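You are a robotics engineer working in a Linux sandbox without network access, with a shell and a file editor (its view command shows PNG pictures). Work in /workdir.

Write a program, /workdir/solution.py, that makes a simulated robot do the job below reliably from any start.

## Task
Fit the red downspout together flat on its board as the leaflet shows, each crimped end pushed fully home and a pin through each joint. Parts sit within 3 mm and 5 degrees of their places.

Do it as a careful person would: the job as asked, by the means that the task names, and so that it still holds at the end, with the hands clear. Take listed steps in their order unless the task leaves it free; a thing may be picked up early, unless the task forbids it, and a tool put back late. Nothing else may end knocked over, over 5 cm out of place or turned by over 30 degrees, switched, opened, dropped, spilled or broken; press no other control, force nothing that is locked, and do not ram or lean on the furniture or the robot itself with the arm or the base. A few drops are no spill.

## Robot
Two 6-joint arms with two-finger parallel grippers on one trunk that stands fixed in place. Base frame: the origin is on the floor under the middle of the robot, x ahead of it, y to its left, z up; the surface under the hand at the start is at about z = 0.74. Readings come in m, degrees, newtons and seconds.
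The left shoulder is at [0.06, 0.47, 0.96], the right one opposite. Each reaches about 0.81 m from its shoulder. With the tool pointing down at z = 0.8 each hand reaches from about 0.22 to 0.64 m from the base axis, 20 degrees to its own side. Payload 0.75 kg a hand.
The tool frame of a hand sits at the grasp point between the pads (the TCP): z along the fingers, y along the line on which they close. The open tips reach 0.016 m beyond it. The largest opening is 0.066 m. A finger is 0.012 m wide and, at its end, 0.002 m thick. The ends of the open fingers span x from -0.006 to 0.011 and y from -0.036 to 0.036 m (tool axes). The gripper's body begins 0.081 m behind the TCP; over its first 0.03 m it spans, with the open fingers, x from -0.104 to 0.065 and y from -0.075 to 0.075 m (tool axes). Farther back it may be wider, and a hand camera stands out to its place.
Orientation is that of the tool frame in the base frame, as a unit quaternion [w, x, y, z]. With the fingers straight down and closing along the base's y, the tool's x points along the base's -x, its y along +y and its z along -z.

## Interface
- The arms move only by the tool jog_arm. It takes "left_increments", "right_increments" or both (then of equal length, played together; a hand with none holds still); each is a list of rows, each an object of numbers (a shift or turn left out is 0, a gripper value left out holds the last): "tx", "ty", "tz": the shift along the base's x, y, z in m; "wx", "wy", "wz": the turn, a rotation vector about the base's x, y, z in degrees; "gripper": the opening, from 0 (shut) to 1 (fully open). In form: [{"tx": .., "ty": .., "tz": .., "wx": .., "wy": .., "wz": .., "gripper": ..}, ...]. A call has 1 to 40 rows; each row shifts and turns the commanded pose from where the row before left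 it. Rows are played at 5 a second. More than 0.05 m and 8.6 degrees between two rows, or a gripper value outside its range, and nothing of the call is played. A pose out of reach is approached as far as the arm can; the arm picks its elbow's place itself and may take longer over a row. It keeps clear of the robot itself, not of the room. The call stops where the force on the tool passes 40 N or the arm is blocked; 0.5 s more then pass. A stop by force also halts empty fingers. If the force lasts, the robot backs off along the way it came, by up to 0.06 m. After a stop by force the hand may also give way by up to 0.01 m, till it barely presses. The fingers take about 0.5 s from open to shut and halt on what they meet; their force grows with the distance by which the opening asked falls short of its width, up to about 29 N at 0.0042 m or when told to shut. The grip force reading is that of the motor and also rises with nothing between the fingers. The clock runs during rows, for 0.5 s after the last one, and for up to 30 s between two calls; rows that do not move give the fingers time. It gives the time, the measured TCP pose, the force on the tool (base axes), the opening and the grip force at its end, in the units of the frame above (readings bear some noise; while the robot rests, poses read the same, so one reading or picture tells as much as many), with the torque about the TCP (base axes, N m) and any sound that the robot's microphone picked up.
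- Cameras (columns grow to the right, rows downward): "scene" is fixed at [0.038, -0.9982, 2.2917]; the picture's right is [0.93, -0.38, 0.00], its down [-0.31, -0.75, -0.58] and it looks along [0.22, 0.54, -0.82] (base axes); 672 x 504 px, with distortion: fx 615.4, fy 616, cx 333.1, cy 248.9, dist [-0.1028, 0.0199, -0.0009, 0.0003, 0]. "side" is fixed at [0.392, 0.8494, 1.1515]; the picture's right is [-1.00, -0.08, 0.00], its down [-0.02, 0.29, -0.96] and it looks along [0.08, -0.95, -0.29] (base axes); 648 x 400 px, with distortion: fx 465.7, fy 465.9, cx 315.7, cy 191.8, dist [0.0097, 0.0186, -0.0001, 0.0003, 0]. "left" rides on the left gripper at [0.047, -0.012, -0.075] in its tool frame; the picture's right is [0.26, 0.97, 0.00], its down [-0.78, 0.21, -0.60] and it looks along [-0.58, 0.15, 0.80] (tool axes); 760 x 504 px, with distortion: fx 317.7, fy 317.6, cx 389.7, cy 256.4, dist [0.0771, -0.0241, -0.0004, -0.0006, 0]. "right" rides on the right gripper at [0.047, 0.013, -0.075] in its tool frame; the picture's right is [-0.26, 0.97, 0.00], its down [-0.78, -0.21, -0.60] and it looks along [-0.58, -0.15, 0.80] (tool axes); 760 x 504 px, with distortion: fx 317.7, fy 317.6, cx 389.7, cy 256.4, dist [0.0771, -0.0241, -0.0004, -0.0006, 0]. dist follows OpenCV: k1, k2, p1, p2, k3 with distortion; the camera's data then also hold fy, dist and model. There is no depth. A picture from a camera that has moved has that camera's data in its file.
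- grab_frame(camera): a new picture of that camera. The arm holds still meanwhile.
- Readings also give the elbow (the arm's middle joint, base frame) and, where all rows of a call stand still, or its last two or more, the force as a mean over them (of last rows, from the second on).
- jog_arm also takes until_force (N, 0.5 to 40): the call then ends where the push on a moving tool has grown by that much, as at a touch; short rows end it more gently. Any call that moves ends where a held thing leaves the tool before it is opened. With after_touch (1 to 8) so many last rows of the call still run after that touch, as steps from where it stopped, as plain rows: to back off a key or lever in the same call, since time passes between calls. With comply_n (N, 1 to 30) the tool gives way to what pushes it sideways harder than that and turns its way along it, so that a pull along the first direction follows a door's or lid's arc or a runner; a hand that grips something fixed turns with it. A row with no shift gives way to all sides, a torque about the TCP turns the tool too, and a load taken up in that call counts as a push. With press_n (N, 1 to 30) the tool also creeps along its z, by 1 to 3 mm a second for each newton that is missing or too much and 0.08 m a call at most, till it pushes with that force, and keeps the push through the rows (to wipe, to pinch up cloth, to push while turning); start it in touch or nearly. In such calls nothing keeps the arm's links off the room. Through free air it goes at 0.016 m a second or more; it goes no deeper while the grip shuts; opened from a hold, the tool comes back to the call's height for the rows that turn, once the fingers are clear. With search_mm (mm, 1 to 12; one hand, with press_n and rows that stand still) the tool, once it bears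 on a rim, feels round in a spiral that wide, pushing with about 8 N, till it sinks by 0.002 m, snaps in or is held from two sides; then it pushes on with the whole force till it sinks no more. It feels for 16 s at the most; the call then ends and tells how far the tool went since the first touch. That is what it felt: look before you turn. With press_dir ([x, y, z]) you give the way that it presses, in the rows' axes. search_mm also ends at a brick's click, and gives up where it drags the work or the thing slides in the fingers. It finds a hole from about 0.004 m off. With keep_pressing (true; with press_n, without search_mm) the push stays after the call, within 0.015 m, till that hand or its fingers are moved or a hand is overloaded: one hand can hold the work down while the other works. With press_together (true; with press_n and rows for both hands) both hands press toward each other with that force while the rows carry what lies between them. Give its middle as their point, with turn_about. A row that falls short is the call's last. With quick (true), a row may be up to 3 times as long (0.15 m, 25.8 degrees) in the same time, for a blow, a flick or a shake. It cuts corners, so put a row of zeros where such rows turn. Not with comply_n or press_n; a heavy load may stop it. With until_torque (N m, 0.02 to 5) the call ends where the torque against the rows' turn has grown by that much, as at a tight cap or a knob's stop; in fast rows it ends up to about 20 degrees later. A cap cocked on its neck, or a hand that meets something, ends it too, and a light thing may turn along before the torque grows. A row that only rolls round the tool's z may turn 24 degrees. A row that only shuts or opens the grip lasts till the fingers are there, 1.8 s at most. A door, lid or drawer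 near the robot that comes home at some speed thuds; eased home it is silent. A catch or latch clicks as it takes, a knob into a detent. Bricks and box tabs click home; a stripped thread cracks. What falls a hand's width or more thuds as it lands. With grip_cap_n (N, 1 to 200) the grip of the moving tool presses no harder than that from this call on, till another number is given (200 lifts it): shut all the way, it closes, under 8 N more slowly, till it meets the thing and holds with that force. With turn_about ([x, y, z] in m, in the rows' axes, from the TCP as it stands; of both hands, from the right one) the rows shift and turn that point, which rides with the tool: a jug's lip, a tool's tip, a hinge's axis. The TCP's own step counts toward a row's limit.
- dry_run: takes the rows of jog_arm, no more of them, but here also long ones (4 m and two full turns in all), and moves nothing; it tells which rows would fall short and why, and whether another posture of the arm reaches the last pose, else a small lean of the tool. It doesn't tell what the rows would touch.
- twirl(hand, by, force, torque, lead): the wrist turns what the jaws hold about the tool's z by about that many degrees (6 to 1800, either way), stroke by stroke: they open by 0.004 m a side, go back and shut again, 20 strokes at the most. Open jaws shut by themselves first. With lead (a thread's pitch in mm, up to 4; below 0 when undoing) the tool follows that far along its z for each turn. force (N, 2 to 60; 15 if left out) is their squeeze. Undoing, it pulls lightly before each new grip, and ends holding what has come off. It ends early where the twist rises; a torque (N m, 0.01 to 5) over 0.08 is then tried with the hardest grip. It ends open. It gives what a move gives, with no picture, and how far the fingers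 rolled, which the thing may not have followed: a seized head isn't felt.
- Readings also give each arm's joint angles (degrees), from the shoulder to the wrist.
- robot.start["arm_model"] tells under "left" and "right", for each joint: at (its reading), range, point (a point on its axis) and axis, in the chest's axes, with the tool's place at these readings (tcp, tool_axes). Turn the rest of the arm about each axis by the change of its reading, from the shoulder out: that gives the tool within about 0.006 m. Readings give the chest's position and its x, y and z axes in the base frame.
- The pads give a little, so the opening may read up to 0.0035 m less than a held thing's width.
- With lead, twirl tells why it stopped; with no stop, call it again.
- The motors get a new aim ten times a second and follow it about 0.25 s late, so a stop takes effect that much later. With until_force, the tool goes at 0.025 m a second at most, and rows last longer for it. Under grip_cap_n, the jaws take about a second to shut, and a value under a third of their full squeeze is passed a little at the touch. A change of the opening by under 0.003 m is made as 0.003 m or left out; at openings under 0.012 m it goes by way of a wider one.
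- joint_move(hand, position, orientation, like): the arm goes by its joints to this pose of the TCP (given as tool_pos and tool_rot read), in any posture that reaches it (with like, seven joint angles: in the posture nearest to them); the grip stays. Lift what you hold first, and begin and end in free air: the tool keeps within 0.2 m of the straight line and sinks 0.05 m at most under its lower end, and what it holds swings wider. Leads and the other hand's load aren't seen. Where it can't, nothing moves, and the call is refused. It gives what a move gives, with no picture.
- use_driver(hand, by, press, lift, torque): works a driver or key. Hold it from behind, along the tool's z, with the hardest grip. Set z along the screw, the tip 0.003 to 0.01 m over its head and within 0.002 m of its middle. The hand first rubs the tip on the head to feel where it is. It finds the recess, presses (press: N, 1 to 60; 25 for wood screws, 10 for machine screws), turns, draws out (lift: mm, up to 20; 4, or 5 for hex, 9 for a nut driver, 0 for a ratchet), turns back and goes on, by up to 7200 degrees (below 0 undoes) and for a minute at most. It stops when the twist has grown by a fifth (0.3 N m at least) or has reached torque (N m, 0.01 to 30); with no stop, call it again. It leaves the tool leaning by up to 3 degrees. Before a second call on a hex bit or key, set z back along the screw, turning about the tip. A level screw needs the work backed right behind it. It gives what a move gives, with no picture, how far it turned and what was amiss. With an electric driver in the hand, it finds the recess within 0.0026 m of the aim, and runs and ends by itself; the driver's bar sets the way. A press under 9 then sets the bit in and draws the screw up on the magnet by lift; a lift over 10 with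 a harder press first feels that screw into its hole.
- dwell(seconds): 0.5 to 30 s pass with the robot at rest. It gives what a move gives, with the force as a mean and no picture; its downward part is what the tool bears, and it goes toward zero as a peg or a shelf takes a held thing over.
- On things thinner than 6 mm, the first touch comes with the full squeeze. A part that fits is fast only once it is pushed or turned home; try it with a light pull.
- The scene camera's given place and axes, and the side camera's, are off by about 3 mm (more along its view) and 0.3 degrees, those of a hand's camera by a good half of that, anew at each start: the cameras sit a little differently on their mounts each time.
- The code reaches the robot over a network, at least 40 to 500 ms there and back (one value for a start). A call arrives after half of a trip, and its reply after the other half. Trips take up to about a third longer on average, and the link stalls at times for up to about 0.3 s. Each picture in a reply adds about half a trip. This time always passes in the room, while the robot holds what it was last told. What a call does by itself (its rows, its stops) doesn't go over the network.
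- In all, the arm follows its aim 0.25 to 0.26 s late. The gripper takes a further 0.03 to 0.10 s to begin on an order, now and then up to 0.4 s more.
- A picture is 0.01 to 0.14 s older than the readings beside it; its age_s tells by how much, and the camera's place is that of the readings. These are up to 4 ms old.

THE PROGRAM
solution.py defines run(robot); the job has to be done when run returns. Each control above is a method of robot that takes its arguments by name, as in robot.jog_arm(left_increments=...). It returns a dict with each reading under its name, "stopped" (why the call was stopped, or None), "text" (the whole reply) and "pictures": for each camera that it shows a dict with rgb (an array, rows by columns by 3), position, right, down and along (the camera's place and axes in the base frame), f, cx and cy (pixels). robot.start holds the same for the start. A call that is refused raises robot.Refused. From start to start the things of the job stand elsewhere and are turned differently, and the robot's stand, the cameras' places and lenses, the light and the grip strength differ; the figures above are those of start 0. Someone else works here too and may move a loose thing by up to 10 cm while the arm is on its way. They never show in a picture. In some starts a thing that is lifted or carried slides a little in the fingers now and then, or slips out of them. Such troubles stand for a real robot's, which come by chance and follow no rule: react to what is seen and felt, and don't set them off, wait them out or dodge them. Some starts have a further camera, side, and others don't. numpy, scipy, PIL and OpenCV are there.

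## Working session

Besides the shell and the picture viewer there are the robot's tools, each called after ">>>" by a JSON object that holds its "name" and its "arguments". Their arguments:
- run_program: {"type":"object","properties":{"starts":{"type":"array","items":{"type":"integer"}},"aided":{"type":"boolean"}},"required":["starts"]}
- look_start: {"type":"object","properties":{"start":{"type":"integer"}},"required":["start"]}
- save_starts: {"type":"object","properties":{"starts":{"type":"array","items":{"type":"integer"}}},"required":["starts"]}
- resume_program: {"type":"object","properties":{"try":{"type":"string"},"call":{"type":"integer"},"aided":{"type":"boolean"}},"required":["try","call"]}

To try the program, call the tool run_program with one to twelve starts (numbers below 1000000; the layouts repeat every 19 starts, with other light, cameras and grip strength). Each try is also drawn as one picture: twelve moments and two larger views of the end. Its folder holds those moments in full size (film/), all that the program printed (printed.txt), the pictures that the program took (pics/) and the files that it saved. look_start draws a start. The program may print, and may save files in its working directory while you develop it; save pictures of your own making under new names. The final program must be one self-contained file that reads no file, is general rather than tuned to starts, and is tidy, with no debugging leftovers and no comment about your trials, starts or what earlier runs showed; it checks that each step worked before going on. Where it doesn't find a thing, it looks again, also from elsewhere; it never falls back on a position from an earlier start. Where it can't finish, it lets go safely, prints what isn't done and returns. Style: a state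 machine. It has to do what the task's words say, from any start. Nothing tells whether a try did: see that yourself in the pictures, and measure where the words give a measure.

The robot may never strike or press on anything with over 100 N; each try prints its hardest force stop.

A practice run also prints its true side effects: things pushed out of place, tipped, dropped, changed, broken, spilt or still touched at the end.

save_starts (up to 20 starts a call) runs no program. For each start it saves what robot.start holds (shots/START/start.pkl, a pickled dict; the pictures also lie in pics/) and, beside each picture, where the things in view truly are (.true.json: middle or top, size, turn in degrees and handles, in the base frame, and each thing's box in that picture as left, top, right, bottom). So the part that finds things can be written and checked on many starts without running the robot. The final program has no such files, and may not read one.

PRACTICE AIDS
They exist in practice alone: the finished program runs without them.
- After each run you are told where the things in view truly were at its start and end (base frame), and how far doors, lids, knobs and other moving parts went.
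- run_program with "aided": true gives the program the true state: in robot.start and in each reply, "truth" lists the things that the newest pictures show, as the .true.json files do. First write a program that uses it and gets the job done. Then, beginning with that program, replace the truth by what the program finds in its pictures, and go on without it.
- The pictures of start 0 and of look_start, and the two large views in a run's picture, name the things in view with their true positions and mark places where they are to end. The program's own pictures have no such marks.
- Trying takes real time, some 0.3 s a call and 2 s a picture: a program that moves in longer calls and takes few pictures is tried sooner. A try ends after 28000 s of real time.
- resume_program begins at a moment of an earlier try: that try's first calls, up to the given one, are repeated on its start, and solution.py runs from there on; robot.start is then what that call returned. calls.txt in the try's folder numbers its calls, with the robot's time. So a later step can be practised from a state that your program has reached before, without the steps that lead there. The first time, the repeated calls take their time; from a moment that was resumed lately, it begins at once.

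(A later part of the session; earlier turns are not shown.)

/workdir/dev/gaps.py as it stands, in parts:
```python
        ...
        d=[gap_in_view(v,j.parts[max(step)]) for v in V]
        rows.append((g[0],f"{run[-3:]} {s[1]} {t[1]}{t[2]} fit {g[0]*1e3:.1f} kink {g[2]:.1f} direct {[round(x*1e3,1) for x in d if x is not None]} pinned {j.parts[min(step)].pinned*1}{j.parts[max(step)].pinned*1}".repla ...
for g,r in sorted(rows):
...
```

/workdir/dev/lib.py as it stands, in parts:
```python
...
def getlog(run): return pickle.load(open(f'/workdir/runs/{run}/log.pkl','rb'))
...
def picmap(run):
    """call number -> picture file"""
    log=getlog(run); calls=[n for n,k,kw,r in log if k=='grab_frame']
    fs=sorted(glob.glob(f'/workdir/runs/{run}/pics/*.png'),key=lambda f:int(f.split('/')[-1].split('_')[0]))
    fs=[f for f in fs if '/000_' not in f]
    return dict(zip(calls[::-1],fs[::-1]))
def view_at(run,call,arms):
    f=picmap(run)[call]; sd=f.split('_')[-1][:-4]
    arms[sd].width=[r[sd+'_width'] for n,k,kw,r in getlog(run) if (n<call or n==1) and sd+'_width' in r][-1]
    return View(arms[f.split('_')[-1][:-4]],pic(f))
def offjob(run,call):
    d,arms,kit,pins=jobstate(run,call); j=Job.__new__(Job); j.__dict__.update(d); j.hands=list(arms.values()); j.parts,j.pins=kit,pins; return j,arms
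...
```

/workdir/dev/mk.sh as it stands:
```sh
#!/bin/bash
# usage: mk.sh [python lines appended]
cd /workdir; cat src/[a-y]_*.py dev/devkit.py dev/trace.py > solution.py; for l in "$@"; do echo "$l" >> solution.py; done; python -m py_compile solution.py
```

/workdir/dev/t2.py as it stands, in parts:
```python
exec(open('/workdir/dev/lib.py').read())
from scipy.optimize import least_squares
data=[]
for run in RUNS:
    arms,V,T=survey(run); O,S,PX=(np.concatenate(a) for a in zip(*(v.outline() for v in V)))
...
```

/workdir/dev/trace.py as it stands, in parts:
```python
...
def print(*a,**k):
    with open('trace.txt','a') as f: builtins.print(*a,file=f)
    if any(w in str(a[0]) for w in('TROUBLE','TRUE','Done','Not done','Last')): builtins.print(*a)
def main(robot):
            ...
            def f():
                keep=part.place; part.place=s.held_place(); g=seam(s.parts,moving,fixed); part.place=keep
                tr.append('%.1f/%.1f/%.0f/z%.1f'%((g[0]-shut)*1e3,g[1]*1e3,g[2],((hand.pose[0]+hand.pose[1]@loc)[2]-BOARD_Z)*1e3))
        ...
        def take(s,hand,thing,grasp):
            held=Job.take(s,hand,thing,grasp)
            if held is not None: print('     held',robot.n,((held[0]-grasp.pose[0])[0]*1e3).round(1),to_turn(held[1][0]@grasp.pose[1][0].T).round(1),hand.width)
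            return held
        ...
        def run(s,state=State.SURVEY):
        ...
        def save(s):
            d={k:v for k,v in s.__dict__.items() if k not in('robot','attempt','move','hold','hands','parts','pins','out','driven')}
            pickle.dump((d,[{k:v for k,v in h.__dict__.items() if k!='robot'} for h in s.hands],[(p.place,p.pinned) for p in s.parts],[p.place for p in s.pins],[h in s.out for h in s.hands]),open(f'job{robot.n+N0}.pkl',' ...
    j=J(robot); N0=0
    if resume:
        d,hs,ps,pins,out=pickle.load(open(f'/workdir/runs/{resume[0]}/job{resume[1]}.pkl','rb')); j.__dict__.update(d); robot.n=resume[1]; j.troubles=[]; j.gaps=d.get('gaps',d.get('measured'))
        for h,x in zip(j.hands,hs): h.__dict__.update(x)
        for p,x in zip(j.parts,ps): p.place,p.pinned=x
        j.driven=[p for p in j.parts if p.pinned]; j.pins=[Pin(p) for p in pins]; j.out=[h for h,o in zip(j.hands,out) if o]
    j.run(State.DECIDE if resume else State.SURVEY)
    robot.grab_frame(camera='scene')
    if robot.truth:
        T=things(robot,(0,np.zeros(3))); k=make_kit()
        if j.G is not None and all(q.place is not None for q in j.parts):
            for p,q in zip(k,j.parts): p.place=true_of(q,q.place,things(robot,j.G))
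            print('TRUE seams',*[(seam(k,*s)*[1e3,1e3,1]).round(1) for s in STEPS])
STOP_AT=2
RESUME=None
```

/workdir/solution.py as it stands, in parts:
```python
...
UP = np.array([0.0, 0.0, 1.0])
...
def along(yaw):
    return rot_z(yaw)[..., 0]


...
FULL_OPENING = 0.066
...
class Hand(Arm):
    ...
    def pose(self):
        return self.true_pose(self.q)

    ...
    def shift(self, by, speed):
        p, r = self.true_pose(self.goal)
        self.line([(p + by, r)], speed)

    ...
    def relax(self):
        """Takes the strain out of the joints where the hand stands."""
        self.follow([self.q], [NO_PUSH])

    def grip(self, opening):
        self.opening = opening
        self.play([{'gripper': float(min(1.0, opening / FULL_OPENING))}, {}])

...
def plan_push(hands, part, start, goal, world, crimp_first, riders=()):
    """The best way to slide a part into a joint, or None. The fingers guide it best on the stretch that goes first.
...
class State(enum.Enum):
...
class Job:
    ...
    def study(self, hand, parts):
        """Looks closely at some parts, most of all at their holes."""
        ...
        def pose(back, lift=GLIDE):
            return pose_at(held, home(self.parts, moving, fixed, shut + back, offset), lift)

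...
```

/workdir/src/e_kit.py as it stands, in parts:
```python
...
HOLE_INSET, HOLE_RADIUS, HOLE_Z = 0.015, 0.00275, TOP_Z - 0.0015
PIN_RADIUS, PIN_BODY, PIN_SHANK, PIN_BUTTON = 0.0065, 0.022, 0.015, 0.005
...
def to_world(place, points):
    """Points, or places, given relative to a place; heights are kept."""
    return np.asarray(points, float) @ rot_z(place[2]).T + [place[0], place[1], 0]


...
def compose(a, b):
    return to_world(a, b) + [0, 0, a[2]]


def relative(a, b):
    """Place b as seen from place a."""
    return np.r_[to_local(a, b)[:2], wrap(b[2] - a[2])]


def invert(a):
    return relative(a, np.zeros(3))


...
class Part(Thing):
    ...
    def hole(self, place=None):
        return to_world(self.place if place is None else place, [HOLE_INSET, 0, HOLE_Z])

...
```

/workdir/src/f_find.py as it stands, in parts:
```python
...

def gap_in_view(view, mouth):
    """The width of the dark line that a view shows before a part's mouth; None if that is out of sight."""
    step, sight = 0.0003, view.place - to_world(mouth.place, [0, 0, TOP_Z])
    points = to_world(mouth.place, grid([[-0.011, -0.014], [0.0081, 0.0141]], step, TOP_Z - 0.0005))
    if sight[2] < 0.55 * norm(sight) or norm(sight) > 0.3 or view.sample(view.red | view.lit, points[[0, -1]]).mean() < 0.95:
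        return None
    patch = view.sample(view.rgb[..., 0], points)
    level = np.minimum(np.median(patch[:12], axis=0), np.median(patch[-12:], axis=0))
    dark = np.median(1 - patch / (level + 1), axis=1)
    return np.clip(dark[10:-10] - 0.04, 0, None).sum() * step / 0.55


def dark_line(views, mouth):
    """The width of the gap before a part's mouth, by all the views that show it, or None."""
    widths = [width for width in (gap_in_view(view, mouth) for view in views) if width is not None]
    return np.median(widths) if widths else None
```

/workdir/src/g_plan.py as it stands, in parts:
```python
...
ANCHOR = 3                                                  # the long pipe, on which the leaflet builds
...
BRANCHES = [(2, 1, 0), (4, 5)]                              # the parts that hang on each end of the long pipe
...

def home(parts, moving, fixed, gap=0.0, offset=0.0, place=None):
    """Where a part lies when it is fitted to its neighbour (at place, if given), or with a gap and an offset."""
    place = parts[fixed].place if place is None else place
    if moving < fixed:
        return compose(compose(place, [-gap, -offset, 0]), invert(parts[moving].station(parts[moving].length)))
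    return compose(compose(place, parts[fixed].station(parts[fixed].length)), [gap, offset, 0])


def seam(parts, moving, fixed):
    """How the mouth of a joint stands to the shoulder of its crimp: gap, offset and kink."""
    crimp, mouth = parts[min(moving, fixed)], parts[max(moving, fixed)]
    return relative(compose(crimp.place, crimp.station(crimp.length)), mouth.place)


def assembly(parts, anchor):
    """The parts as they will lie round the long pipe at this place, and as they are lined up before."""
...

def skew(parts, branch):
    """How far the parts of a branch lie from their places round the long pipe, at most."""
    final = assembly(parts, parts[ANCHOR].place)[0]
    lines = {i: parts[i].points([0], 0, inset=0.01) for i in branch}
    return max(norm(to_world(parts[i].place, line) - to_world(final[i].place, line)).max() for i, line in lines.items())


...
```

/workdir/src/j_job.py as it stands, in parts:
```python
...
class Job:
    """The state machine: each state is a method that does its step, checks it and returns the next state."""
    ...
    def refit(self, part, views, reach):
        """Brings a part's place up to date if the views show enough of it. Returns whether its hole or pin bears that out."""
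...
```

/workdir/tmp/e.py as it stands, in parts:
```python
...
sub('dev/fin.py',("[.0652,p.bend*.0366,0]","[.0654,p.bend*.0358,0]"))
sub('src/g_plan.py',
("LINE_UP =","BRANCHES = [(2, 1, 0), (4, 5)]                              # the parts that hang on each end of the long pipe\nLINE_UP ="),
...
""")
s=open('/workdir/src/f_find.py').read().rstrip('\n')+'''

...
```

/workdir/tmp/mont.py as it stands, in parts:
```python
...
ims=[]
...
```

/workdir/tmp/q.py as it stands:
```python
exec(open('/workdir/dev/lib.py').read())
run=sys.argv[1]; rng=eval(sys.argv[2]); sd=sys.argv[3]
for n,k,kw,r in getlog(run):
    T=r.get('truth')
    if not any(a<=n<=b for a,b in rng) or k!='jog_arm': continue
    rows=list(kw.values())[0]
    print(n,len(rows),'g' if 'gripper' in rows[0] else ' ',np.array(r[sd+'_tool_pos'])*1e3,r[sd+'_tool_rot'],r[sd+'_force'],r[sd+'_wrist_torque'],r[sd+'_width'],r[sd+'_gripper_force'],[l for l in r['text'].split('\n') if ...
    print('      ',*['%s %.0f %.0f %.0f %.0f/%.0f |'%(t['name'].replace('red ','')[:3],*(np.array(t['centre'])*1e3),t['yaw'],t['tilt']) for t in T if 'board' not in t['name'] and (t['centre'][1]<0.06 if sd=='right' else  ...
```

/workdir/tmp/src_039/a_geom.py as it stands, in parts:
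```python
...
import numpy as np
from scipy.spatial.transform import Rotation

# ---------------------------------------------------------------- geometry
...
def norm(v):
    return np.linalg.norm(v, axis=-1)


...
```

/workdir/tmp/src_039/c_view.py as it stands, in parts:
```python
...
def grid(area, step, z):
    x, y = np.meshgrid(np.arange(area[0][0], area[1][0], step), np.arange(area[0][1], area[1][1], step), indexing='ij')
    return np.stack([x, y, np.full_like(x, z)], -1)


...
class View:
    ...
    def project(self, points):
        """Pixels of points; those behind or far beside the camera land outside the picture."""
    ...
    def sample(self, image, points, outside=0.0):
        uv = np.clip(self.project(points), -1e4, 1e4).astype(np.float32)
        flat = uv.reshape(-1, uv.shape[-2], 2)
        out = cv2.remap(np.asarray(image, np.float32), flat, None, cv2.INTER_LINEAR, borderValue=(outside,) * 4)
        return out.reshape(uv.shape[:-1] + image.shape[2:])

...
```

```bash
cd /workdir; sed -i "s/if 'board' not in t\['name'\] and/if ('red' in t['name'] or 'sheet pin' in t['name']) and 'yaw' in t and/" tmp/q.py; python tmp/q.py 041_start130 "[(818,827),(839,847),(882,888)]" right
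```

```text
818 12   [ 463.5 -147.1  853.8] [-0.004, -0.112, 0.994, 0.001] [0.5, 1.4, -1.5] [-0.02, 0.07, -0.01] 0.0655 0.1 []
       lon 599 45 792 -89/0 | elb 566 -92 792 -89/180 | med 469 -145 792 -164/0 | she 601 -41 838 127/0 | she 522 -131 838 128/0 |
819 9   [ 462.9 -150.1  807.1] [-0.008, -0.109, 0.994, -0.002] [-3.9, -2.9, 0.1] [0.01, -0.07, 0.01] 0.0655 0.1 []
       lon 599 45 792 -89/0 | elb 566 -92 792 -89/180 | med 469 -145 792 -164/0 | she 601 -41 838 127/0 | she 522 -131 838 128/0 |
820 2 g [ 462.9 -149.8  807.3] [-0.007, -0.109, 0.994, -0.002] [0.6, -0.5, -0.3] [-0.18, 0.25, -0.02] 0.0559 33.1 []
       lon 599 45 792 -89/0 | elb 566 -92 792 -89/180 | med 470 -146 792 -164/0 | she 601 -40 838 127/0 | she 522 -131 838 128/0 |
821 5   [ 460.6 -150.8  807.5] [-0.008, -0.112, 0.994, -0.002] [-2.9, -1.5, 0.0] [-0.01, -0.08, 0.06] 0.0559 33.1 []
       lon 599 45 792 -89/0 | elb 566 -93 792 -89/180 | med 467 -148 792 -163/0 | she 601 -42 838 126/0 | she 520 -132 838 128/0 |
822 4   [ 461.9 -148.9  807.9] [-0.005, -0.111, 0.994, 0.002] [2.1, 1.4, -0.4] [-0.01, 0.12, -0.02] 0.0559 33.3 []
       lon 600 46 792 -89/0 | elb 566 -91 793 -89/179 | med 469 -146 793 -163/0 | she 602 -40 838 127/1 | she 521 -130 839 128/0 |
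823 4   [ 461.2 -148.5  807.9] [-0.006, -0.111, 0.994, 0.003] [3.0, 2.5, 0.1] [-0.17, 0.13, -0.08] 0.0559 32.9 []
       lon 600 46 792 -89/0 | elb 566 -91 793 -90/179 | med 468 -145 793 -164/1 | she 602 -40 838 126/1 | she 520 -130 839 128/1 |
824 4   [ 461.2 -148.7  807.4] [-0.006, -0.111, 0.994, 0.004] [2.9, 2.7, 0.4] [-0.17, 0.15, -0.03] 0.0559 33.0 []
       lon 600 46 792 -89/0 | elb 566 -91 792 -90/180 | med 468 -145 792 -164/1 | she 601 -40 838 126/0 | she 520 -130 839 128/1 |
825 2 g [ 460.5 -149.2  807.6] [-0.008, -0.111, 0.994, 0.003] [-3.3, -2.6, -1.2] [0.02, -0.11, -0.03] 0.0658 0.0 []
       lon 600 46 792 -89/0 | elb 566 -91 792 -89/180 | med 467 -144 792 -166/0 | she 601 -41 838 123/0 | she 515 -135 842 100/30 |
826 10   [ 460.4 -148.8  869.4] [-0.007, -0.111, 0.994, 0.003] [-3.4, -4.5, -0.8] [-0.03, -0.1, 0.01] 0.0658 0.0 []
       lon 600 46 792 -89/0 | elb 566 -91 792 -89/180 | med 467 -144 792 -166/0 | she 601 -41 838 123/0 | she 515 -135 842 100/30 |
827 13   [529.5 -75.2 958.5] [0.118, -0.068, 0.986, 0.093] [-5.3, -4.0, -2.2] [0.03, -0.09, -0.01] 0.0658 0.1 []
       lon 600 46 792 -89/0 | elb 566 -91 792 -89/180 | med 467 -144 792 -166/0 | she 601 -41 838 123/0 | she 515 -135 842 100/30 |
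839 9   [ 462.2 -146.8  809. ] [-0.005, -0.095, 0.995, 0.0] [-4.1, -3.1, -0.3] [-0.01, -0.09, -0.02] 0.0658 0.2 []
       lon 600 46 792 -89/0 | elb 566 -91 792 -89/180 | med 467 -144 792 -166/0 | she 601 -41 838 123/0 | she 515 -135 842 100/30 |
840 2 g [ 462.  -146.4  809.8] [-0.006, -0.095, 0.995, 0.001] [-5.2, -3.5, -0.6] [0.01, -0.07, -0.01] 0.0559 32.7 []
       lon 600 46 792 -89/0 | elb 566 -91 792 -89/180 | med 467 -144 793 -166/0 | she 601 -41 838 123/0 | she 520 -130 839 91/0 |
841 5   [ 462.  -147.7  809.4] [-0.006, -0.111, 0.994, 0.003] [4.7, 4.0, -1.1] [-0.09, 0.07, -0.01] 0.0559 32.9 []
       lon 600 46 792 -89/0 | elb 566 -91 792 -90/180 | med 467 -145 792 -164/0 | she 601 -41 838 123/0 | she 520 -130 838 93/0 |
842 4   [ 462.3 -148.5  809.2] [-0.005, -0.111, 0.994, 0.001] [6.4, 3.2, -2.1] [0.0, 0.09, -0.01] 0.0559 33.1 []
       lon 600 46 792 -89/0 | elb 566 -91 792 -90/180 | med 467 -146 792 -164/0 | she 601 -41 838 123/0 | she 520 -131 838 93/0 |
843 4   [ 461.1 -148.4  810.3] [-0.008, -0.111, 0.994, 0.002] [-0.6, -0.4, -0.9] [0.02, -0.09, -0.03] 0.0559 33.2 []
       lon 600 46 792 -89/0 | elb 565 -92 792 -90/180 | med 466 -145 793 -164/0 | she 601 -41 838 123/0 | she 519 -130 839 93/0 |
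844 4   [ 461.6 -147.9  810.5] [-0.007, -0.11, 0.994, 0.004] [2.2, 3.0, -1.5] [-0.02, 0.15, 0.01] 0.0559 33.2 []
       lon 600 46 792 -89/0 | elb 565 -92 792 -90/179 | med 467 -145 793 -164/0 | she 601 -41 838 124/1 | she 519 -130 839 93/0 |
845 4   [ 462.  -147.5  810.5] [-0.006, -0.111, 0.994, 0.004] [1.5, 1.0, -0.9] [-0.07, 0.17, -0.02] 0.0559 33.4 []
       lon 600 46 792 -89/0 | elb 565 -91 793 -90/179 | med 467 -144 793 -164/0 | she 602 -40 838 124/1 | she 520 -130 839 93/0 |
846 2 g [ 462.1 -147.4  811.7] [-0.007, -0.11, 0.994, 0.004] [-3.3, -2.5, -0.2] [-0.02, 0.0, -0.01] 0.0658 0.0 []
       lon 599 46 792 -89/0 | elb 565 -91 792 -90/180 | med 466 -143 792 -165/0 | she 601 -41 838 126/0 | she 518 -130 838 127/0 |
847 10   [ 462.3 -145.8  869.7] [-0.006, -0.112, 0.994, 0.006] [5.2, 4.2, 0.2] [-0.09, 0.03, -0.05] 0.0658 0.0 []
       lon 599 46 792 -89/0 | elb 565 -91 792 -90/180 | med 466 -143 792 -165/0 | she 601 -41 838 126/0 | she 518 -130 838 127/0 |
882 9   [ 458.1 -145.5  808.9] [-0.003, -0.105, 0.995, 0.001] [1.8, 2.4, -1.0] [0.0, 0.06, -0.02] 0.0658 0.1 []
       lon 599 45 792 -90/0 | elb 563 -91 792 -91/180 | med 463 -144 792 -165/0 | she 599 -41 838 125/0 | she 516 -130 838 127/0 |
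883 2 g [ 459.1 -145.2  809.1] [-0.001, -0.105, 0.995, 0.002] [2.1, 1.6, 0.6] [-0.1, -0.08, -0.01] 0.0559 33.3 []
       lon 598 45 792 -90/0 | elb 562 -91 792 -90/180 | med 463 -143 792 -165/0 | she 597 -40 838 132/0 | she 515 -129 838 126/0 |
884 5   [ 459.8 -144.3  809.6] [0.0, -0.105, 0.995, 0.005] [4.1, 2.9, -1.4] [-0.05, 0.13, -0.03] 0.0559 32.7 []
       lon 598 46 792 -90/0 | elb 563 -90 792 -90/180 | med 464 -142 793 -165/0 | she 599 -40 838 123/0 | she 516 -128 839 126/0 |
885 4   [ 459.  -145.8  809.6] [-0.001, -0.106, 0.994, 0.001] [-0.3, -0.8, -1.3] [0.07, -0.02, 0.06] 0.0559 33.0 []
       lon 598 46 792 -90/0 | elb 562 -91 792 -90/180 | med 463 -143 793 -165/0 | she 598 -40 838 123/0 | she 516 -129 838 126/0 |
886 4   [ 459.  -145.9  809.7] [-0.002, -0.106, 0.994, 0.001] [0.6, -0.5, -2.0] [0.09, -0.01, 0.06] 0.0559 33.0 []
       lon 598 46 792 -90/0 | elb 562 -91 792 -90/180 | med 463 -143 793 -165/0 | she 598 -40 838 123/0 | she 516 -129 839 126/0 |
887 2 g [ 458.9 -144.8  809.7] [-0.001, -0.104, 0.995, 0.004] [3.9, 5.0, -0.8] [-0.13, -0.01, -0.04] 0.0658 0.0 []
       lon 598 46 792 -90/0 | elb 562 -91 792 -90/180 | med 463 -143 792 -165/0 | she 598 -40 838 123/0 | she 513 -130 840 122/17 |
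888 9   [ 459.7 -144.3  871. ] [0.0, -0.108, 0.994, 0.004] [-0.1, 0.4, -1.3] [0.03, -0.08, 0.01] 0.0658 0.0 []
       lon 598 46 792 -90/0 | elb 562 -91 792 -90/180 | med 463 -143 792 -165/0 | she 598 -40 838 123/0 | she 513 -130 840 122/17 |
```

```bash
cd /workdir; python - <<'E'
s=open('dev/trace.py').read()
s=s.replace("    j.run(State.DECIDE if resume else State.SURVEY)\n","    if EXPERIMENT: return EXPERIMENT(j,robot)\n    j.run(State.DECIDE if resume else State.SURVEY)\n")
s=s.replace("STOP_AT=2\nRESUME=None\nRESUME=None","STOP_AT=2\nRESUME=None\nEXPERIMENT=None")
if 'EXPERIMENT=None' not in s: s+="EXPERIMENT=None\n"
open('dev/trace.py','w').write(s)
E
cat > tmp/exp1.py <<'E'
def EXPERIMENT(j,robot):
    part=j.parts[5]; j.study(j.hands[1] if j.hands[1].side=='right' else j.hands[0],[part])
    m=plan_push(j.hands,part,part.place,part.place,j.world,False,[j.parts[4]])
    held=j.take(m.hand,part,m.grasp); hand=m.hand
    def tell(tag):
        T=robot.truth
        print(robot.n,'%-12s'%tag,'z%.1f'%((hand.pose[0][2]-z0)*1e3),*['%s %.0f %.0f %.0f %.0f/%.0f |'%(t['name'].replace('red ','')[:3],*(np.array(t['centre'])*1e3),t['yaw'],t['tilt']) for t in T if ('red' in t['name'] or 'sheet pin' in t['name']) and 'yaw' in t and t['centre'][1]<-0.06])
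    z0=hand.pose[0][2]; tell('taken')
    ax=along(part.place[2]); 
    def rel(tag):
        hand.grip(FULL_OPENING); tell('  open '+tag); hand.grip(0); tell('  shut')
    rel('plain')
    for k in range(2):
        for out in (0,0.003,-0.003):
            hand.shift(UP*0.002+ax*out,0.01); tell('up %.0f'%(out*1e3)); rel('high'); 
            hand.grip(FULL_OPENING); hand.shift(-UP*0.002,0.01); hand.grip(0); tell('regrip')
        for out in (0.003,-0.003):
            hand.shift(UP*0.002+ax*out,0.01); hand.shift(-UP*0.0035,0.01); tell('up down %.0f'%(out*1e3)); hand.relax(); rel('low')
    hand.grip(FULL_OPENING); tell('end'); hand.shift(UP*0.06,0.05)
E
bash dev/mk.sh "RESUME=('039_start130',696)"; cat tmp/exp1.py >> solution.py
```

```text
(no output)
```

>>> {"name": "resume_program", "arguments": {"try": "039_start130", "call": 696, "aided": true}}

```text
start 130: the program ran to its end; ended at 1789 s after 71 calls; force stops 0; side effects: none; picture: runs/042_start130/film.png
truly, at the start (base frame, m): red elbow middle [0.342, 0.368, 0.792], turned -62.0 degrees; short red pipe middle [0.444, 0.121, 0.792], turned -38.0 degrees; red elbow middle [0.532, 0.398, 0.792], turned -15.0 degrees; long red pipe middle [0.582, 0.016, 0.792], turned -90.0 degrees; red elbow middle [0.545, -0.305, 0.792], turned -90.0 degrees; medium red pipe middle [0.359, -0.224, 0.792], turned -52.0 degrees; sheet pin middle [0.522, -0.072, 0.758], turned -36.0 degrees; sheet pin middle [0.515, 0.211, 0.758], turned 162.0 degrees; sheet pin middle [0.365, 0.191, 0.758], turned 15.0 degrees; sheet pin middle [0.474, 0.203, 0.758], turned -137.0 degrees; sheet pin middle [0.338, -0.013, 0.758], turned -147.0 degrees; downspout kit board middle [0.447, 0.055, 0.755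], turned -90.0 degrees
truly, at the end (base frame, m): red elbow middle [0.406, 0.278, 0.792], turned -84.0 degrees; short red pipe middle [0.49, 0.237, 0.792], turned -11.0 degrees; red elbow middle [0.567, 0.185, 0.792], turned -12.0 degrees; long red pipe middle [0.598, 0.047, 0.792], turned -88.0 degrees; red elbow middle [0.565, -0.09, 0.792], turned -89.0 degrees; medium red pipe middle [0.468, -0.143, 0.792], turned -165.0 degrees; sheet pin middle [0.601, -0.039, 0.838], turned -19.0 degrees; sheet pin middle [0.526, 0.231, 0.838], turned -137.0 degrees; sheet pin middle [0.596, 0.132, 0.838], turned -100.0 degrees; sheet pin middle [0.456, 0.244, 0.838], turned 140.0 degrees; sheet pin middle [0.52, -0.129, 0.838], turned 71.0 degrees; downspout kit board middle [0.447, 0.055, 0.755], turned -90.0 degrees; orange crew t-shirt middle [0.783, -0.252, 0.784], its own corners (two of the hem, then the upper outer ends) [[0.877, -0.244, 0.743], [0.773, -0.271, 0.742], [0.864, -0.123, 0.752], [0.852, -0.312, 0.741]], the middle of its top edge [0.673, -0.22, 0.744], 12% lying open
```

```bash
cd /workdir; cat runs/042_start130/trace.txt
```

```text
     seen 702 M[-2.6  0.8  0.2] moved[ 0.1  0.  -0. ]
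     seen 704 M[-3.2  0.3  0.2] moved[-0.5 -0.5 -0. ]
     held 707 [ 0.8  0.  -1.9] [ 0.  -0.1 -0. ] 0.0559
707 taken        z0.0 elb 567 -91 792 -89/180 | med 469 -145 792 -164/0 | she 522 -130 838 128/0 |
708   open plain z0.1 elb 567 -91 792 -89/180 | med 470 -145 792 -164/0 | she 522 -130 838 128/0 |
709   shut       z0.3 elb 567 -91 792 -89/180 | med 470 -145 792 -164/0 | she 522 -130 838 128/0 |
710 up 0         z1.0 elb 568 -90 792 -89/180 | med 471 -144 793 -164/0 | she 523 -130 839 128/0 |
711   open high  z1.5 elb 568 -90 792 -89/180 | med 471 -144 792 -164/0 | she 523 -130 838 128/0 |
712   shut       z1.6 elb 568 -90 792 -88/180 | med 471 -144 792 -164/0 | she 523 -130 838 128/0 |
715 regrip       z1.9 elb 568 -90 792 -89/180 | med 471 -144 792 -164/0 | she 523 -129 838 128/0 |
716 up 3         z1.6 elb 566 -90 792 -88/180 | med 469 -146 792 -164/0 | she 521 -130 838 117/0 |
717   open high  z1.8 elb 566 -90 792 -88/180 | med 468 -146 792 -164/0 | she 521 -130 838 117/0 |
718   shut       z1.9 elb 566 -90 792 -88/180 | med 468 -146 792 -164/0 | she 521 -130 838 117/0 |
721 regrip       z0.9 elb 566 -91 792 -88/180 | med 468 -146 792 -164/0 | she 521 -131 838 117/0 |
722 up -3        z2.2 elb 568 -90 793 -89/180 | med 471 -144 794 -164/0 | she 523 -128 839 117/0 |
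723   open high  z2.2 elb 568 -89 792 -87/180 | med 472 -145 792 -164/0 | she 524 -129 838 113/0 |
724   shut       z2.4 elb 569 -89 792 -87/180 | med 472 -144 792 -164/0 | she 524 -130 838 113/0 |
727 regrip       z1.3 elb 569 -89 792 -87/180 | med 472 -143 792 -165/0 | she 525 -129 838 113/0 |
729 up down 3    z1.4 elb 567 -90 792 -88/180 | med 470 -144 792 -165/0 | she 522 -130 838 114/0 |
731   open low   z1.3 elb 567 -90 792 -88/180 | med 469 -144 792 -165/0 | she 522 -130 838 115/0 |
732   shut       z1.3 elb 567 -90 792 -88/180 | med 469 -143 792 -165/0 | she 522 -130 838 115/0 |
734 up down -3   z1.5 elb 568 -89 792 -88/180 | med 470 -143 792 -165/0 | she 523 -129 838 115/0 |
736   open low   z1.9 elb 568 -89 792 -88/180 | med 469 -143 792 -165/0 | she 522 -129 838 115/0 |
737   shut       z2.0 elb 568 -89 792 -88/180 | med 470 -143 792 -165/0 | she 523 -129 838 115/0 |
738 up 0         z2.3 elb 568 -89 792 -88/180 | med 470 -143 793 -165/0 | she 523 -129 839 115/0 |
739   open high  z2.7 elb 567 -90 792 -87/180 | med 471 -146 792 -163/0 | she 522 -130 838 71/0 |
740   shut       z3.2 elb 568 -89 792 -89/180 | med 470 -143 792 -165/0 | she 523 -129 839 50/1 |
743 regrip       z2.8 elb 567 -89 792 -88/180 | med 469 -143 792 -165/0 | she 522 -129 838 73/0 |
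744 up 3         z2.9 elb 566 -90 792 -89/180 | med 468 -143 793 -165/0 | she 520 -129 838 70/1 |
745   open high  z2.9 elb 566 -90 792 -89/180 | med 467 -143 792 -165/0 | she 520 -129 838 70/0 |
746   shut       z3.5 elb 566 -90 792 -89/180 | med 468 -143 792 -165/0 | she 521 -128 839 70/0 |
749 regrip       z3.2 elb 566 -89 792 -89/180 | med 468 -143 792 -165/0 | she 521 -129 838 70/0 |
750 up -3        z3.7 elb 567 -89 792 -89/180 | med 469 -142 792 -165/0 | she 521 -128 838 70/0 |
751   open high  z3.5 elb 567 -89 792 -89/180 | med 469 -142 792 -165/0 | she 521 -128 838 70/0 |
752   shut       z3.9 elb 567 -89 792 -89/180 | med 469 -143 792 -165/0 | she 521 -129 838 70/0 |
755 regrip       z1.3 elb 567 -89 792 -89/180 | med 469 -143 792 -165/0 | she 521 -129 838 70/0 |
757 up down 3    z1.6 elb 565 -90 792 -89/180 | med 467 -144 792 -165/0 | she 520 -130 838 71/0 |
759   open low   z1.7 elb 565 -91 792 -89/180 | med 467 -144 792 -165/0 | she 519 -129 838 73/0 |
760   shut       z2.1 elb 565 -91 792 -89/180 | med 466 -144 793 -165/0 | she 519 -129 838 73/0 |
762 up down -3   z2.4 elb 566 -89 792 -89/180 | med 469 -142 793 -165/0 | she 522 -127 839 73/0 |
764   open low   z2.6 elb 565 -90 792 -89/180 | med 467 -143 792 -165/0 | she 519 -129 838 70/0 |
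765   shut       z2.7 elb 565 -90 792 -89/180 | med 468 -143 792 -165/0 | she 520 -129 838 71/0 |
766 end          z2.8 elb 565 -90 792 -89/180 | med 468 -143 792 -165/0 | she 520 -129 838 71/0 |
```

```bash
cd /workdir; cat src/i_route.py | sed -n '/def viewpoints/,$p'; sed -n '/^class View/,/^def calibrate/p' src/c_view.py | head -90; cat > tmp/q2.py <<'E'
exec(open('/workdir/dev/lib.py').read())
run='041_start130'; ims=[]
for a,b in((826,835),(888,897),(847,856)):
    j,arms=offjob(run,b if os.path.exists(f'/workdir/runs/{run}/job{b}.pkl') else b)
    for c in sorted(picmap(run)):
        if a<c<=b and 'scene' not in picmap(run)[c]:
            v=view_at(run,c,arms); u=v.project((j.parts[5].hole()+UP*.012)[None])[0].astype(int)
            im=np.pad(v.rgb,((60,60),(60,60),(0,0))); u=np.clip(u,0,[759,503])
            ims.append(cv2.resize(im[u[1]:u[1]+120,u[0]:u[0]+120].astype(np.uint8),None,fx=2.5,fy=2.5,interpolation=cv2.INTER_CUBIC))
rows=[np.hstack(ims[k:k+4]) for k in range(0,12,4)]
Image.fromarray(np.vstack(rows)).save('tmp/a.png')
E
python tmp/q2.py
```

```text
def viewpoints(hand, spots, weights, world, count):
    """Joint angles for up to count pictures, from different sides, that together show some spots best."""
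    middle = weights @ spots / weights.sum()
    aims = [middle] + [(middle + spots[k]) / 2 for k in ((spots - middle)[:, :2] @ along(np.arange(0, 360, 90))[:, :2].T).argmax(0)]
    yaw, lean, roll, far, aim = combinations(heading(middle - hand.shoulder) + np.array([-35, 0, 35]), [-18, 0, 18, 35, 50],
                                             range(-150, 180, 30), [0.17, 0.22, 0.28], range(len(aims)))
    r = attitude(yaw, lean, roll)
    sight = r @ hand.mount[1] @ [0, -0.43, 0.9]
    p = np.array(aims)[aim.astype(int)] - sight * far[:, None] - r @ hand.mount[0]
    q = hand.joints((p, r))
    good = np.flatnonzero(hand.leeway(q) > 3)
    good = good[headroom(hand, (p[good], r[good]), FULL_OPENING) > 0.003]
    good = good[hand_room(hand, (p[good], r[good]), FULL_OPENING, world) > 0.03]
    q, sight, shown = q[good], sight[good], in_sight(hand, (p[good], r[good]), spots)
    chosen, seen, fresh, last = [], 0.0, np.ones(len(q), bool), hand.goal
    while len(chosen) < count and fresh.any():
        score = np.sqrt(seen + shown) @ weights / weights.sum() - 0.0006 * np.abs(q - last).max(1)
        k = np.where(fresh, score, -np.inf).argmax()
        chosen.append(q[k])
        seen, last = seen + shown[k], q[k]
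        fresh &= sight @ sight[k] < np.cos(np.radians(14))
    return chosen


class View:
    """A picture from a hand's camera, with the camera's true pose."""

    def __init__(self, arm, picture):
        self.arm, self.rgb = arm, picture['rgb']
        self.lens = np.array([[picture['f'], 0, picture['cx']], [0, picture.get('fy', picture['f']), picture['cy']], [0, 0, 1]])
        self.dist = np.array(picture.get('dist', np.zeros(5)), float)
        axes = Rotation.from_matrix(np.array([picture[k] for k in ('right', 'down', 'along')]).T).as_matrix()
        r = axes @ arm.mount[1].T
        self.q = arm.read_joints((picture['position'] - r @ arm.mount[0], r))
        self.place, self.axes = arm.camera_pose(self.q)
        smooth = np.log(blur(self.rgb.astype(np.float32), 1.0) + 2)
        redness, yellowness, bright = smooth[..., 0] - smooth[..., 1], smooth[..., 1] - smooth[..., 2], smooth[..., 1] > np.log(45)
        tan = (redness > 0.03) & (redness < np.minimum(0.42, yellowness + 0.05)) & (yellowness > 0.18) & bright
        if tan.sum() > 8000:
            arm.tint = np.median(redness[tan]), np.median(yellowness[tan]), np.median(smooth[tan, 0])
        redness, yellowness, light = redness - arm.tint[0], yellowness - arm.tint[1], smooth[..., 0] - arm.tint[2]
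        self.yellowness = yellowness.astype(np.float16)
        self.orange = (redness > 0.16) & (yellowness > 0.11) & (light > -1.3)
        light[self.fingers()] = -np.inf         # they mirror the colours round them
        self.wood = (redness > -0.15) & (redness < np.minimum(0.2, yellowness + 0.14)) & (yellowness > -0.12) & bright & (light > -np.inf)
        self.red = (redness - yellowness > 0.35) & (redness > 0.1) & (light > -1.6)
        self.open = ~self.red & (light > -0.6)
        self.glare = self.open & (blur(self.red.astype(np.float32), 4) > 0.3) & ~self.wood
        self.lit = ~dilate(erode(self.red, 9), 9) & (light > -1.2)                  # thin red is a reflection
        self.ground = self.wood | self.open & (redness < -0.1) & ~erode(dilate(self.red, 15), 15)       # thin grey is a glint
        self.edge = None

    def project(self, points):
        """Pixels of points; those behind or far beside the camera land outside the picture."""
        c = (points - self.place) @ self.axes
        depth = np.maximum(c[..., 2], 1e-4)
        x, y = c[..., 0] / depth, c[..., 1] / depth
        r2 = np.minimum(x * x + y * y, 2.6)
        k1, k2, p1, p2, k3 = self.dist
        f = 1 + r2 * (k1 + r2 * (k2 + r2 * k3))
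        u = x * f + 2 * p1 * x * y + p2 * (r2 + 2 * x * x)
        v = y * f + 2 * p2 * x * y + p1 * (r2 + 2 * y * y)
        return np.stack([self.lens[0, 0] * u + self.lens[0, 2], self.lens[1, 1] * v + self.lens[1, 2]], -1)

    def fingers(self):
        """The pixels that the hand's own fingers may cover."""
        mask, (p, r) = np.zeros(self.rgb.shape[:2], np.uint8), self.arm.true_pose(self.q)
        depth, across, outer = combinations(np.linspace(0, 1, 6), [-1, 1], [0, 1])
        finger = np.c_[0.0025 + across * (0.008 + 0.017 * depth), self.arm.width / 2 - 0.0005 + outer * (0.004 + 0.026 * depth),
                       0.017 - 0.076 * depth]
        for side in (-1, 1):
            cv2.fillConvexPoly(mask, cv2.convexHull(self.project(p + finger * [1, side, 1] @ r.T).astype(np.int32)), 1)
        return mask > 0

    def sample(self, image, points, outside=0.0):
        uv = np.clip(self.project(points), -1e4, 1e4).astype(np.float32)
        flat = uv.reshape(-1, uv.shape[-2], 2)
        out = cv2.remap(np.asarray(image, np.float32), flat, None, cv2.INTER_LINEAR, borderValue=(outside,) * 4)
        return out.reshape(uv.shape[:-1] + image.shape[2:])

    def outline(self):
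        """Rays along which red meets the board or the table: origins, runs for a unit of height, and a pixel's angle."""
        if self.edge is None:
            _, patches, sizes, _ = cv2.connectedComponentsWithStats(self.ground.astype(np.uint8))
            ground = self.ground & (sizes[patches, cv2.CC_STAT_AREA] > 3000)        # small patches show through a pipe, or are glints
            red = blur(self.red.astype(np.float32), 1.5)
            v, u = np.nonzero(self.red & ~erode(self.red, 3))
            out = -np.stack([g[v, u] for g in np.gradient(red)[::-1]], 1)
            steep = np.linalg.norm(out, axis=1)
            out, uv = out / (steep[:, None] + 1e-9), np.c_[u, v].astype(float)

            def beside(image, by):
                return cv2.remap(np.asarray(image, np.float32), (uv + out * by).astype(np.float32)[None, :32000], None, cv2.INTER_LINEAR)[0]

            keep = np.flatnonzero((steep[:32000] > 0.15) & (beside(ground, 3) > 0.5) & (beside(ground, 5) > 0.5)) if len(uv) else []
            rays = cv2.undistortPoints(np.r_[[[0, 0]], (uv + 1.14 * out)[keep]][:, None], self.lens, self.dist)[1:, 0]
            rays = np.c_[rays, np.ones(len(rays))] @ self.axes.T
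            rays = rays[rays[:, 2] < -0.3 * np.linalg.norm(rays, axis=1)]
            self.edge = self.place + 0 * rays, rays / rays[:, 2:], np.full(len(rays), 1 / self.lens[0, 0])
        return self.edge

    def grain(self):
        """Marks in the board's wood grain: places, descriptions, rays and how sharply each is fixed."""
        step, area, wood = 0.001, AREA, erode(self.wood, 5)
        for spacing in (8 * step, step):
            points = grid(area, spacing, BOARD_Z)
            footprint = ((points - self.place)**2).sum(-1) / (self.place[2] - BOARD_Z) / self.lens[0, 0]
            seen = (self.sample(wood, points) > 0.99) & (footprint < 0.003)
            if not seen.any():
                return None
            area = points[seen][:, :2].min(0) - 0.016, points[seen][:, :2].max(0) + 0.016
        seen = seen.astype(np.float32)
        shade = self.sample(np.log(self.rgb.astype(np.float32).sum(2) + 3), points)
```

View /workdir/tmp/a.png

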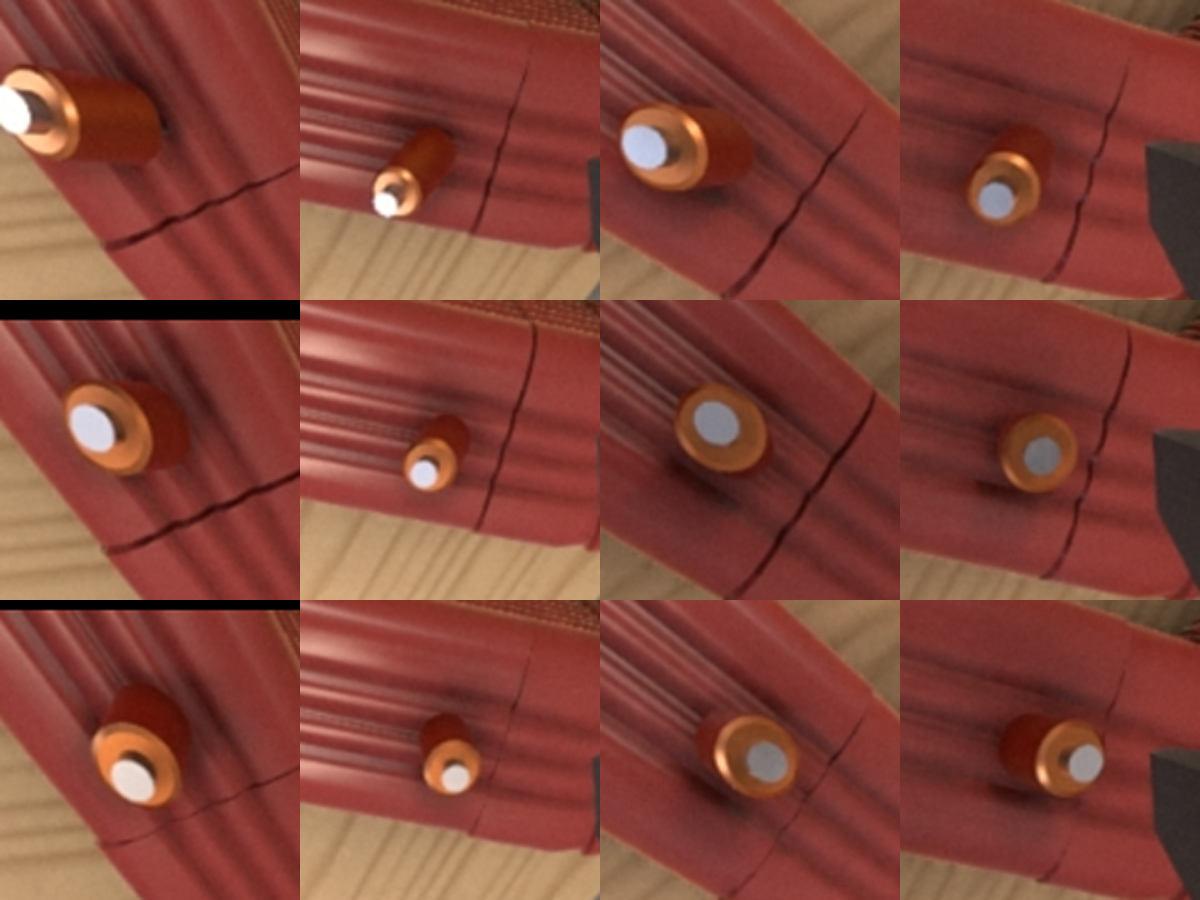

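```bash
cd /workdir; cat dev/ed.py; cat > tmp/e1.py <<'E'
exec(open('/workdir/dev/ed.py').read())
E
python - <<'E'
import re
def sub(f,a,b):
    s=open(f).read(); assert s.count(a)==1,(f,a,s.count(a)); open(f,'w').write(s.replace(a,b))
sub('src/a_geom.py',"from scipy.spatial.transform import Rotation\n","from scipy.optimize import least_squares\nfrom scipy.spatial.transform import Rotation\n")
sub('src/g_plan.py','''def home(parts, moving, fixed, gap=0.0, offset=0.0, place=None):
    """Where a part lies when it is fitted to its neighbour (at place, if given), or with a gap and an offset."""
    place = parts[fixed].place if place is None else place
    if moving < fixed:
        return compose(compose(place, [-gap, -offset, 0]), invert(parts[moving].station(parts[moving].length)))
    return compose(compose(place, parts[fixed].station(parts[fixed].length)), [gap, offset, 0])
''','''def home(parts, moving, fixed, gap=0.0, offset=0.0, kink=0.0, place=None):
    """Where a part lies when it is fitted to its neighbour (at place, if given), or with a gap, an offset and a kink."""
    place, joint = parts[fixed].place if place is None else place, np.array([gap, offset, kink])
    if moving < fixed:
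        return compose(compose(place, invert(joint)), invert(parts[moving].station(parts[moving].length)))
    return compose(compose(place, parts[fixed].station(parts[fixed].length)), joint)
''')
sub('src/g_plan.py','''def skew(parts, branch):''','''def link_up(parts, branch, gaps):
    """Refines the places of a pinned branch and of the long pipe: they are a chain with these gaps, which can only kink."""
    links = (ANCHOR, *branch)

    def chain(x):
        places = [parts[ANCHOR].place + x[:3]]
        for moving, fixed, gap, kink in zip(branch, links, gaps, x[3:]):
            places.append(home(parts, moving, fixed, gap, 0, kink, places[-1]))
        return zip([parts[i] for i in links], places)

    def sideways(x):
        return [1000 * relative(compose(part.place, station), compose(place, station))[1]
                for part, place in chain(x) for station in map(part.station, np.arange(0.005, part.length, 0.02))]

    for part, place in chain(least_squares(sideways, np.zeros(3 + len(branch)), method='lm').x):
        part.place = place


def skew(parts, branch):''')
sub('src/f_find.py','''def gap_in_view(view, mouth):''','''def pin_lean(views, part):
    """How far the top of a standing pin is beside its hole: the top is an orange ring round a grey button."""
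    step = 0.0005
    points = grid([part.hole()[:2] - 0.022, part.hole()[:2] + 0.0221], step, HOLE_Z + PIN_BODY)
    radius = np.hypot(*np.mgrid[-13:14, -13:14]) * step
    ring, button = (radius > 0.0035) & (radius < PIN_RADIUS), radius < 0.0025
    score = sum(cv2.filter2D(v.sample(v.orange, points), -1, ring / ring.sum())
                * cv2.filter2D(v.sample(~v.orange & ~v.red, points + UP * PIN_BUTTON), -1, button / button.sum()) for v in views)
    return norm((points.reshape(-1, 3)[score.argmax()] - part.hole())[:2]) if score.max() > 0.5 else 0.0


def gap_in_view(view, mouth):''')
E
cat > tmp/q3.py <<'E'
exec(open('/workdir/dev/lib.py').read())
import re
def marks(run):
    return [(int(l.split()[0]),l.split()[2]) for l in open(f'/workdir/runs/{run}/trace.txt') if re.match(r'\d+ \[',l)]
for run in ['040_start128','041_start130']+[r.split('/')[-1] for r in sorted(glob.glob('/workdir/runs/039_*'))]:
    mk=marks(run)
    for (a,nm),(b,_) in zip(mk,mk[1:]):
        if nm!='INSPECT': continue
        bb=max(int(f.split('job')[-1][:-4]) for f in glob.glob(f'/workdir/runs/{run}/job*.pkl') if int(f.split('job')[-1][:-4])<=b)
        j,arms=offjob(run,bb)
        views=[view_at(run,c,arms) for c in sorted(picmap(run)) if a<c<=b and 'scene' not in picmap(run)[c]]
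        T=[r['truth'] for n,k,kw,r in getlog(run) if r.get('truth') and n<=b][-1]
        for branch in [j.branch] if getattr(j,'branch',None) and run<'05' and run>'04' else BRANCHES:
            vs=views if run>'04' else [v for v in views if (v.arm.side=='left')==(len(branch)==3)]
            if len(vs)<3: continue
            mouths=[j.parts[max(s)] for s in zip(branch,(ANCHOR,*branch))]
            if run<'04':
                for i in (ANCHOR,*branch): Job.refit(j,j.parts[i],vs,0.006)
            gaps=[dark_line(vs,m) or 0 for m in mouths]; s0=skew(j.parts,branch)
            link_up(j.parts,branch,gaps)
            fin=assembly(j.parts,j.parts[3].place)[0]; e=j.parts[branch[-1]]
            print(run,a,len(vs),branch,'gaps',(np.array(gaps)*1e3).round(1),'kinks',np.array([seam(j.parts,*s)[2] for s in zip(branch,(ANCHOR,*branch))]).round(1),'skew %.1f -> %.1f'%(s0*1e3,1e3*skew(j.parts,branch)),((to_world(e.place,e.middle)-to_world(fin[branch[-1]].place,e.middle))[:2]*1e3).round(1),'lean',[round(1e3*pin_lean(vs,m),1) for m in mouths],[t['tilt'] for t in T if 'sheet pin' in t['name'] and t['tilt']])
E
python tmp/q3.py 2>&1 | sed 's/np.float64//g'
```

```text
def sub(f,*pairs):
    f='/workdir/'+f; s=open(f).read()
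    for a,b in pairs:
        assert s.count(a)==1,(f,a,s.count(a))
        s=s.replace(a,b)
    open(f,'w').write(s)
def between(f,a,b,new):
    f='/workdir/'+f; s=open(f).read(); assert s.count(a)==1,(a,s.count(a)); i=s.index(a); j=s.index(b,i) if b else len(s)
    open(f,'w').write(s[:i]+new+s[j:])
040_start128 643 5 (2, 1, 0) gaps [0.3 0.  0. ] kinks [-3.1 -0.8 -0.4] skew 17.3 -> 18.6 [ -8.3 -11.4] lean [(1.0), (0.0), (0.7)] []
040_start128 665 5 (2, 1, 0) gaps [0. 0. 0.] kinks [-0.3 -0.6  0.7] skew 1.2 -> 1.7 [-0.8 -1.4] lean [(2.2), (0.0), (1.1)] []
040_start128 676 4 (4, 5) gaps [0.2 0. ] kinks [-0.1 -0.6] skew 2.0 -> 1.5 [-0.4  0.8] lean [(2.2), (2.1)] []
041_start130 696 5 (2, 1, 0) gaps [0.5 0.  0. ] kinks [-2.  -0.4 -0.6] skew 10.2 -> 12.5 [-5.2 -7.6] lean [(1.1), (1.1), (0.7)] []
041_start130 723 5 (2, 1, 0) gaps [0.  0.4 0. ] kinks [-1.5  0.2 -0.3] skew 6.4 -> 7.5 [-3.7 -4.5] lean [(2.1), (0.0), (0.7)] []
041_start130 747 5 (2, 1, 0) gaps [0. 0. 0.] kinks [-0.7 -0.3 -0.5] skew 2.7 -> 5.1 [-2. -3.] lean [(2.5), (0.7), (1.5)] []
041_start130 769 5 (2, 1, 0) gaps [0. 0. 0.] kinks [-1.6  0.4  0.3] skew 4.1 -> 6.3 [-3.2 -4.2] lean [(2.7), (0.7), (1.6)] []
041_start130 793 5 (2, 1, 0) gaps [0.2 0.  0. ] kinks [-1.1 -0.5 -0.4] skew 5.3 -> 7.5 [-3.2 -4.4] lean [(2.0), (1.1), (0.0)] []
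041_start130 804 4 (4, 5) gaps [0. 0.] kinks [ 1.9 -2.7] skew 2.5 -> 4.4 [ 3.  -1.1] lean [(3.8), (3.0)] []
041_start130 826 4 (4, 5) gaps [0.  0.6] kinks [ 1.4 -3. ] skew 2.6 -> 3.2 [1.4 0.3] lean [(2.5), (16.7)] [30]
041_start130 847 4 (4, 5) gaps [0.2 0.1] kinks [ 1.8 -2.7] skew 2.2 -> 4.3 [ 2.8 -1.1] lean [(4.1), (4.1)] []
041_start130 869 4 (4, 5) gaps [0.2 0.8] kinks [ 1.5 -1.7] skew 2.2 -> 3.6 [ 1.7 -1.9] lean [(3.8), (3.0)] []
041_start130 888 4 (4, 5) gaps [0.  0.8] kinks [ 1.4 -1.7] skew 1.5 -> 3.3 [ 1.6 -1.6] lean [(2.9), (9.8)] [17]
041_start130 897 5 (2, 1, 0) gaps [0.1 0.  0. ] kinks [-3.5  0.2  0.9] skew 13.3 -> 15.2 [ -7.8 -10.1] lean [(1.8), (0.5), (1.6)] [17]
```

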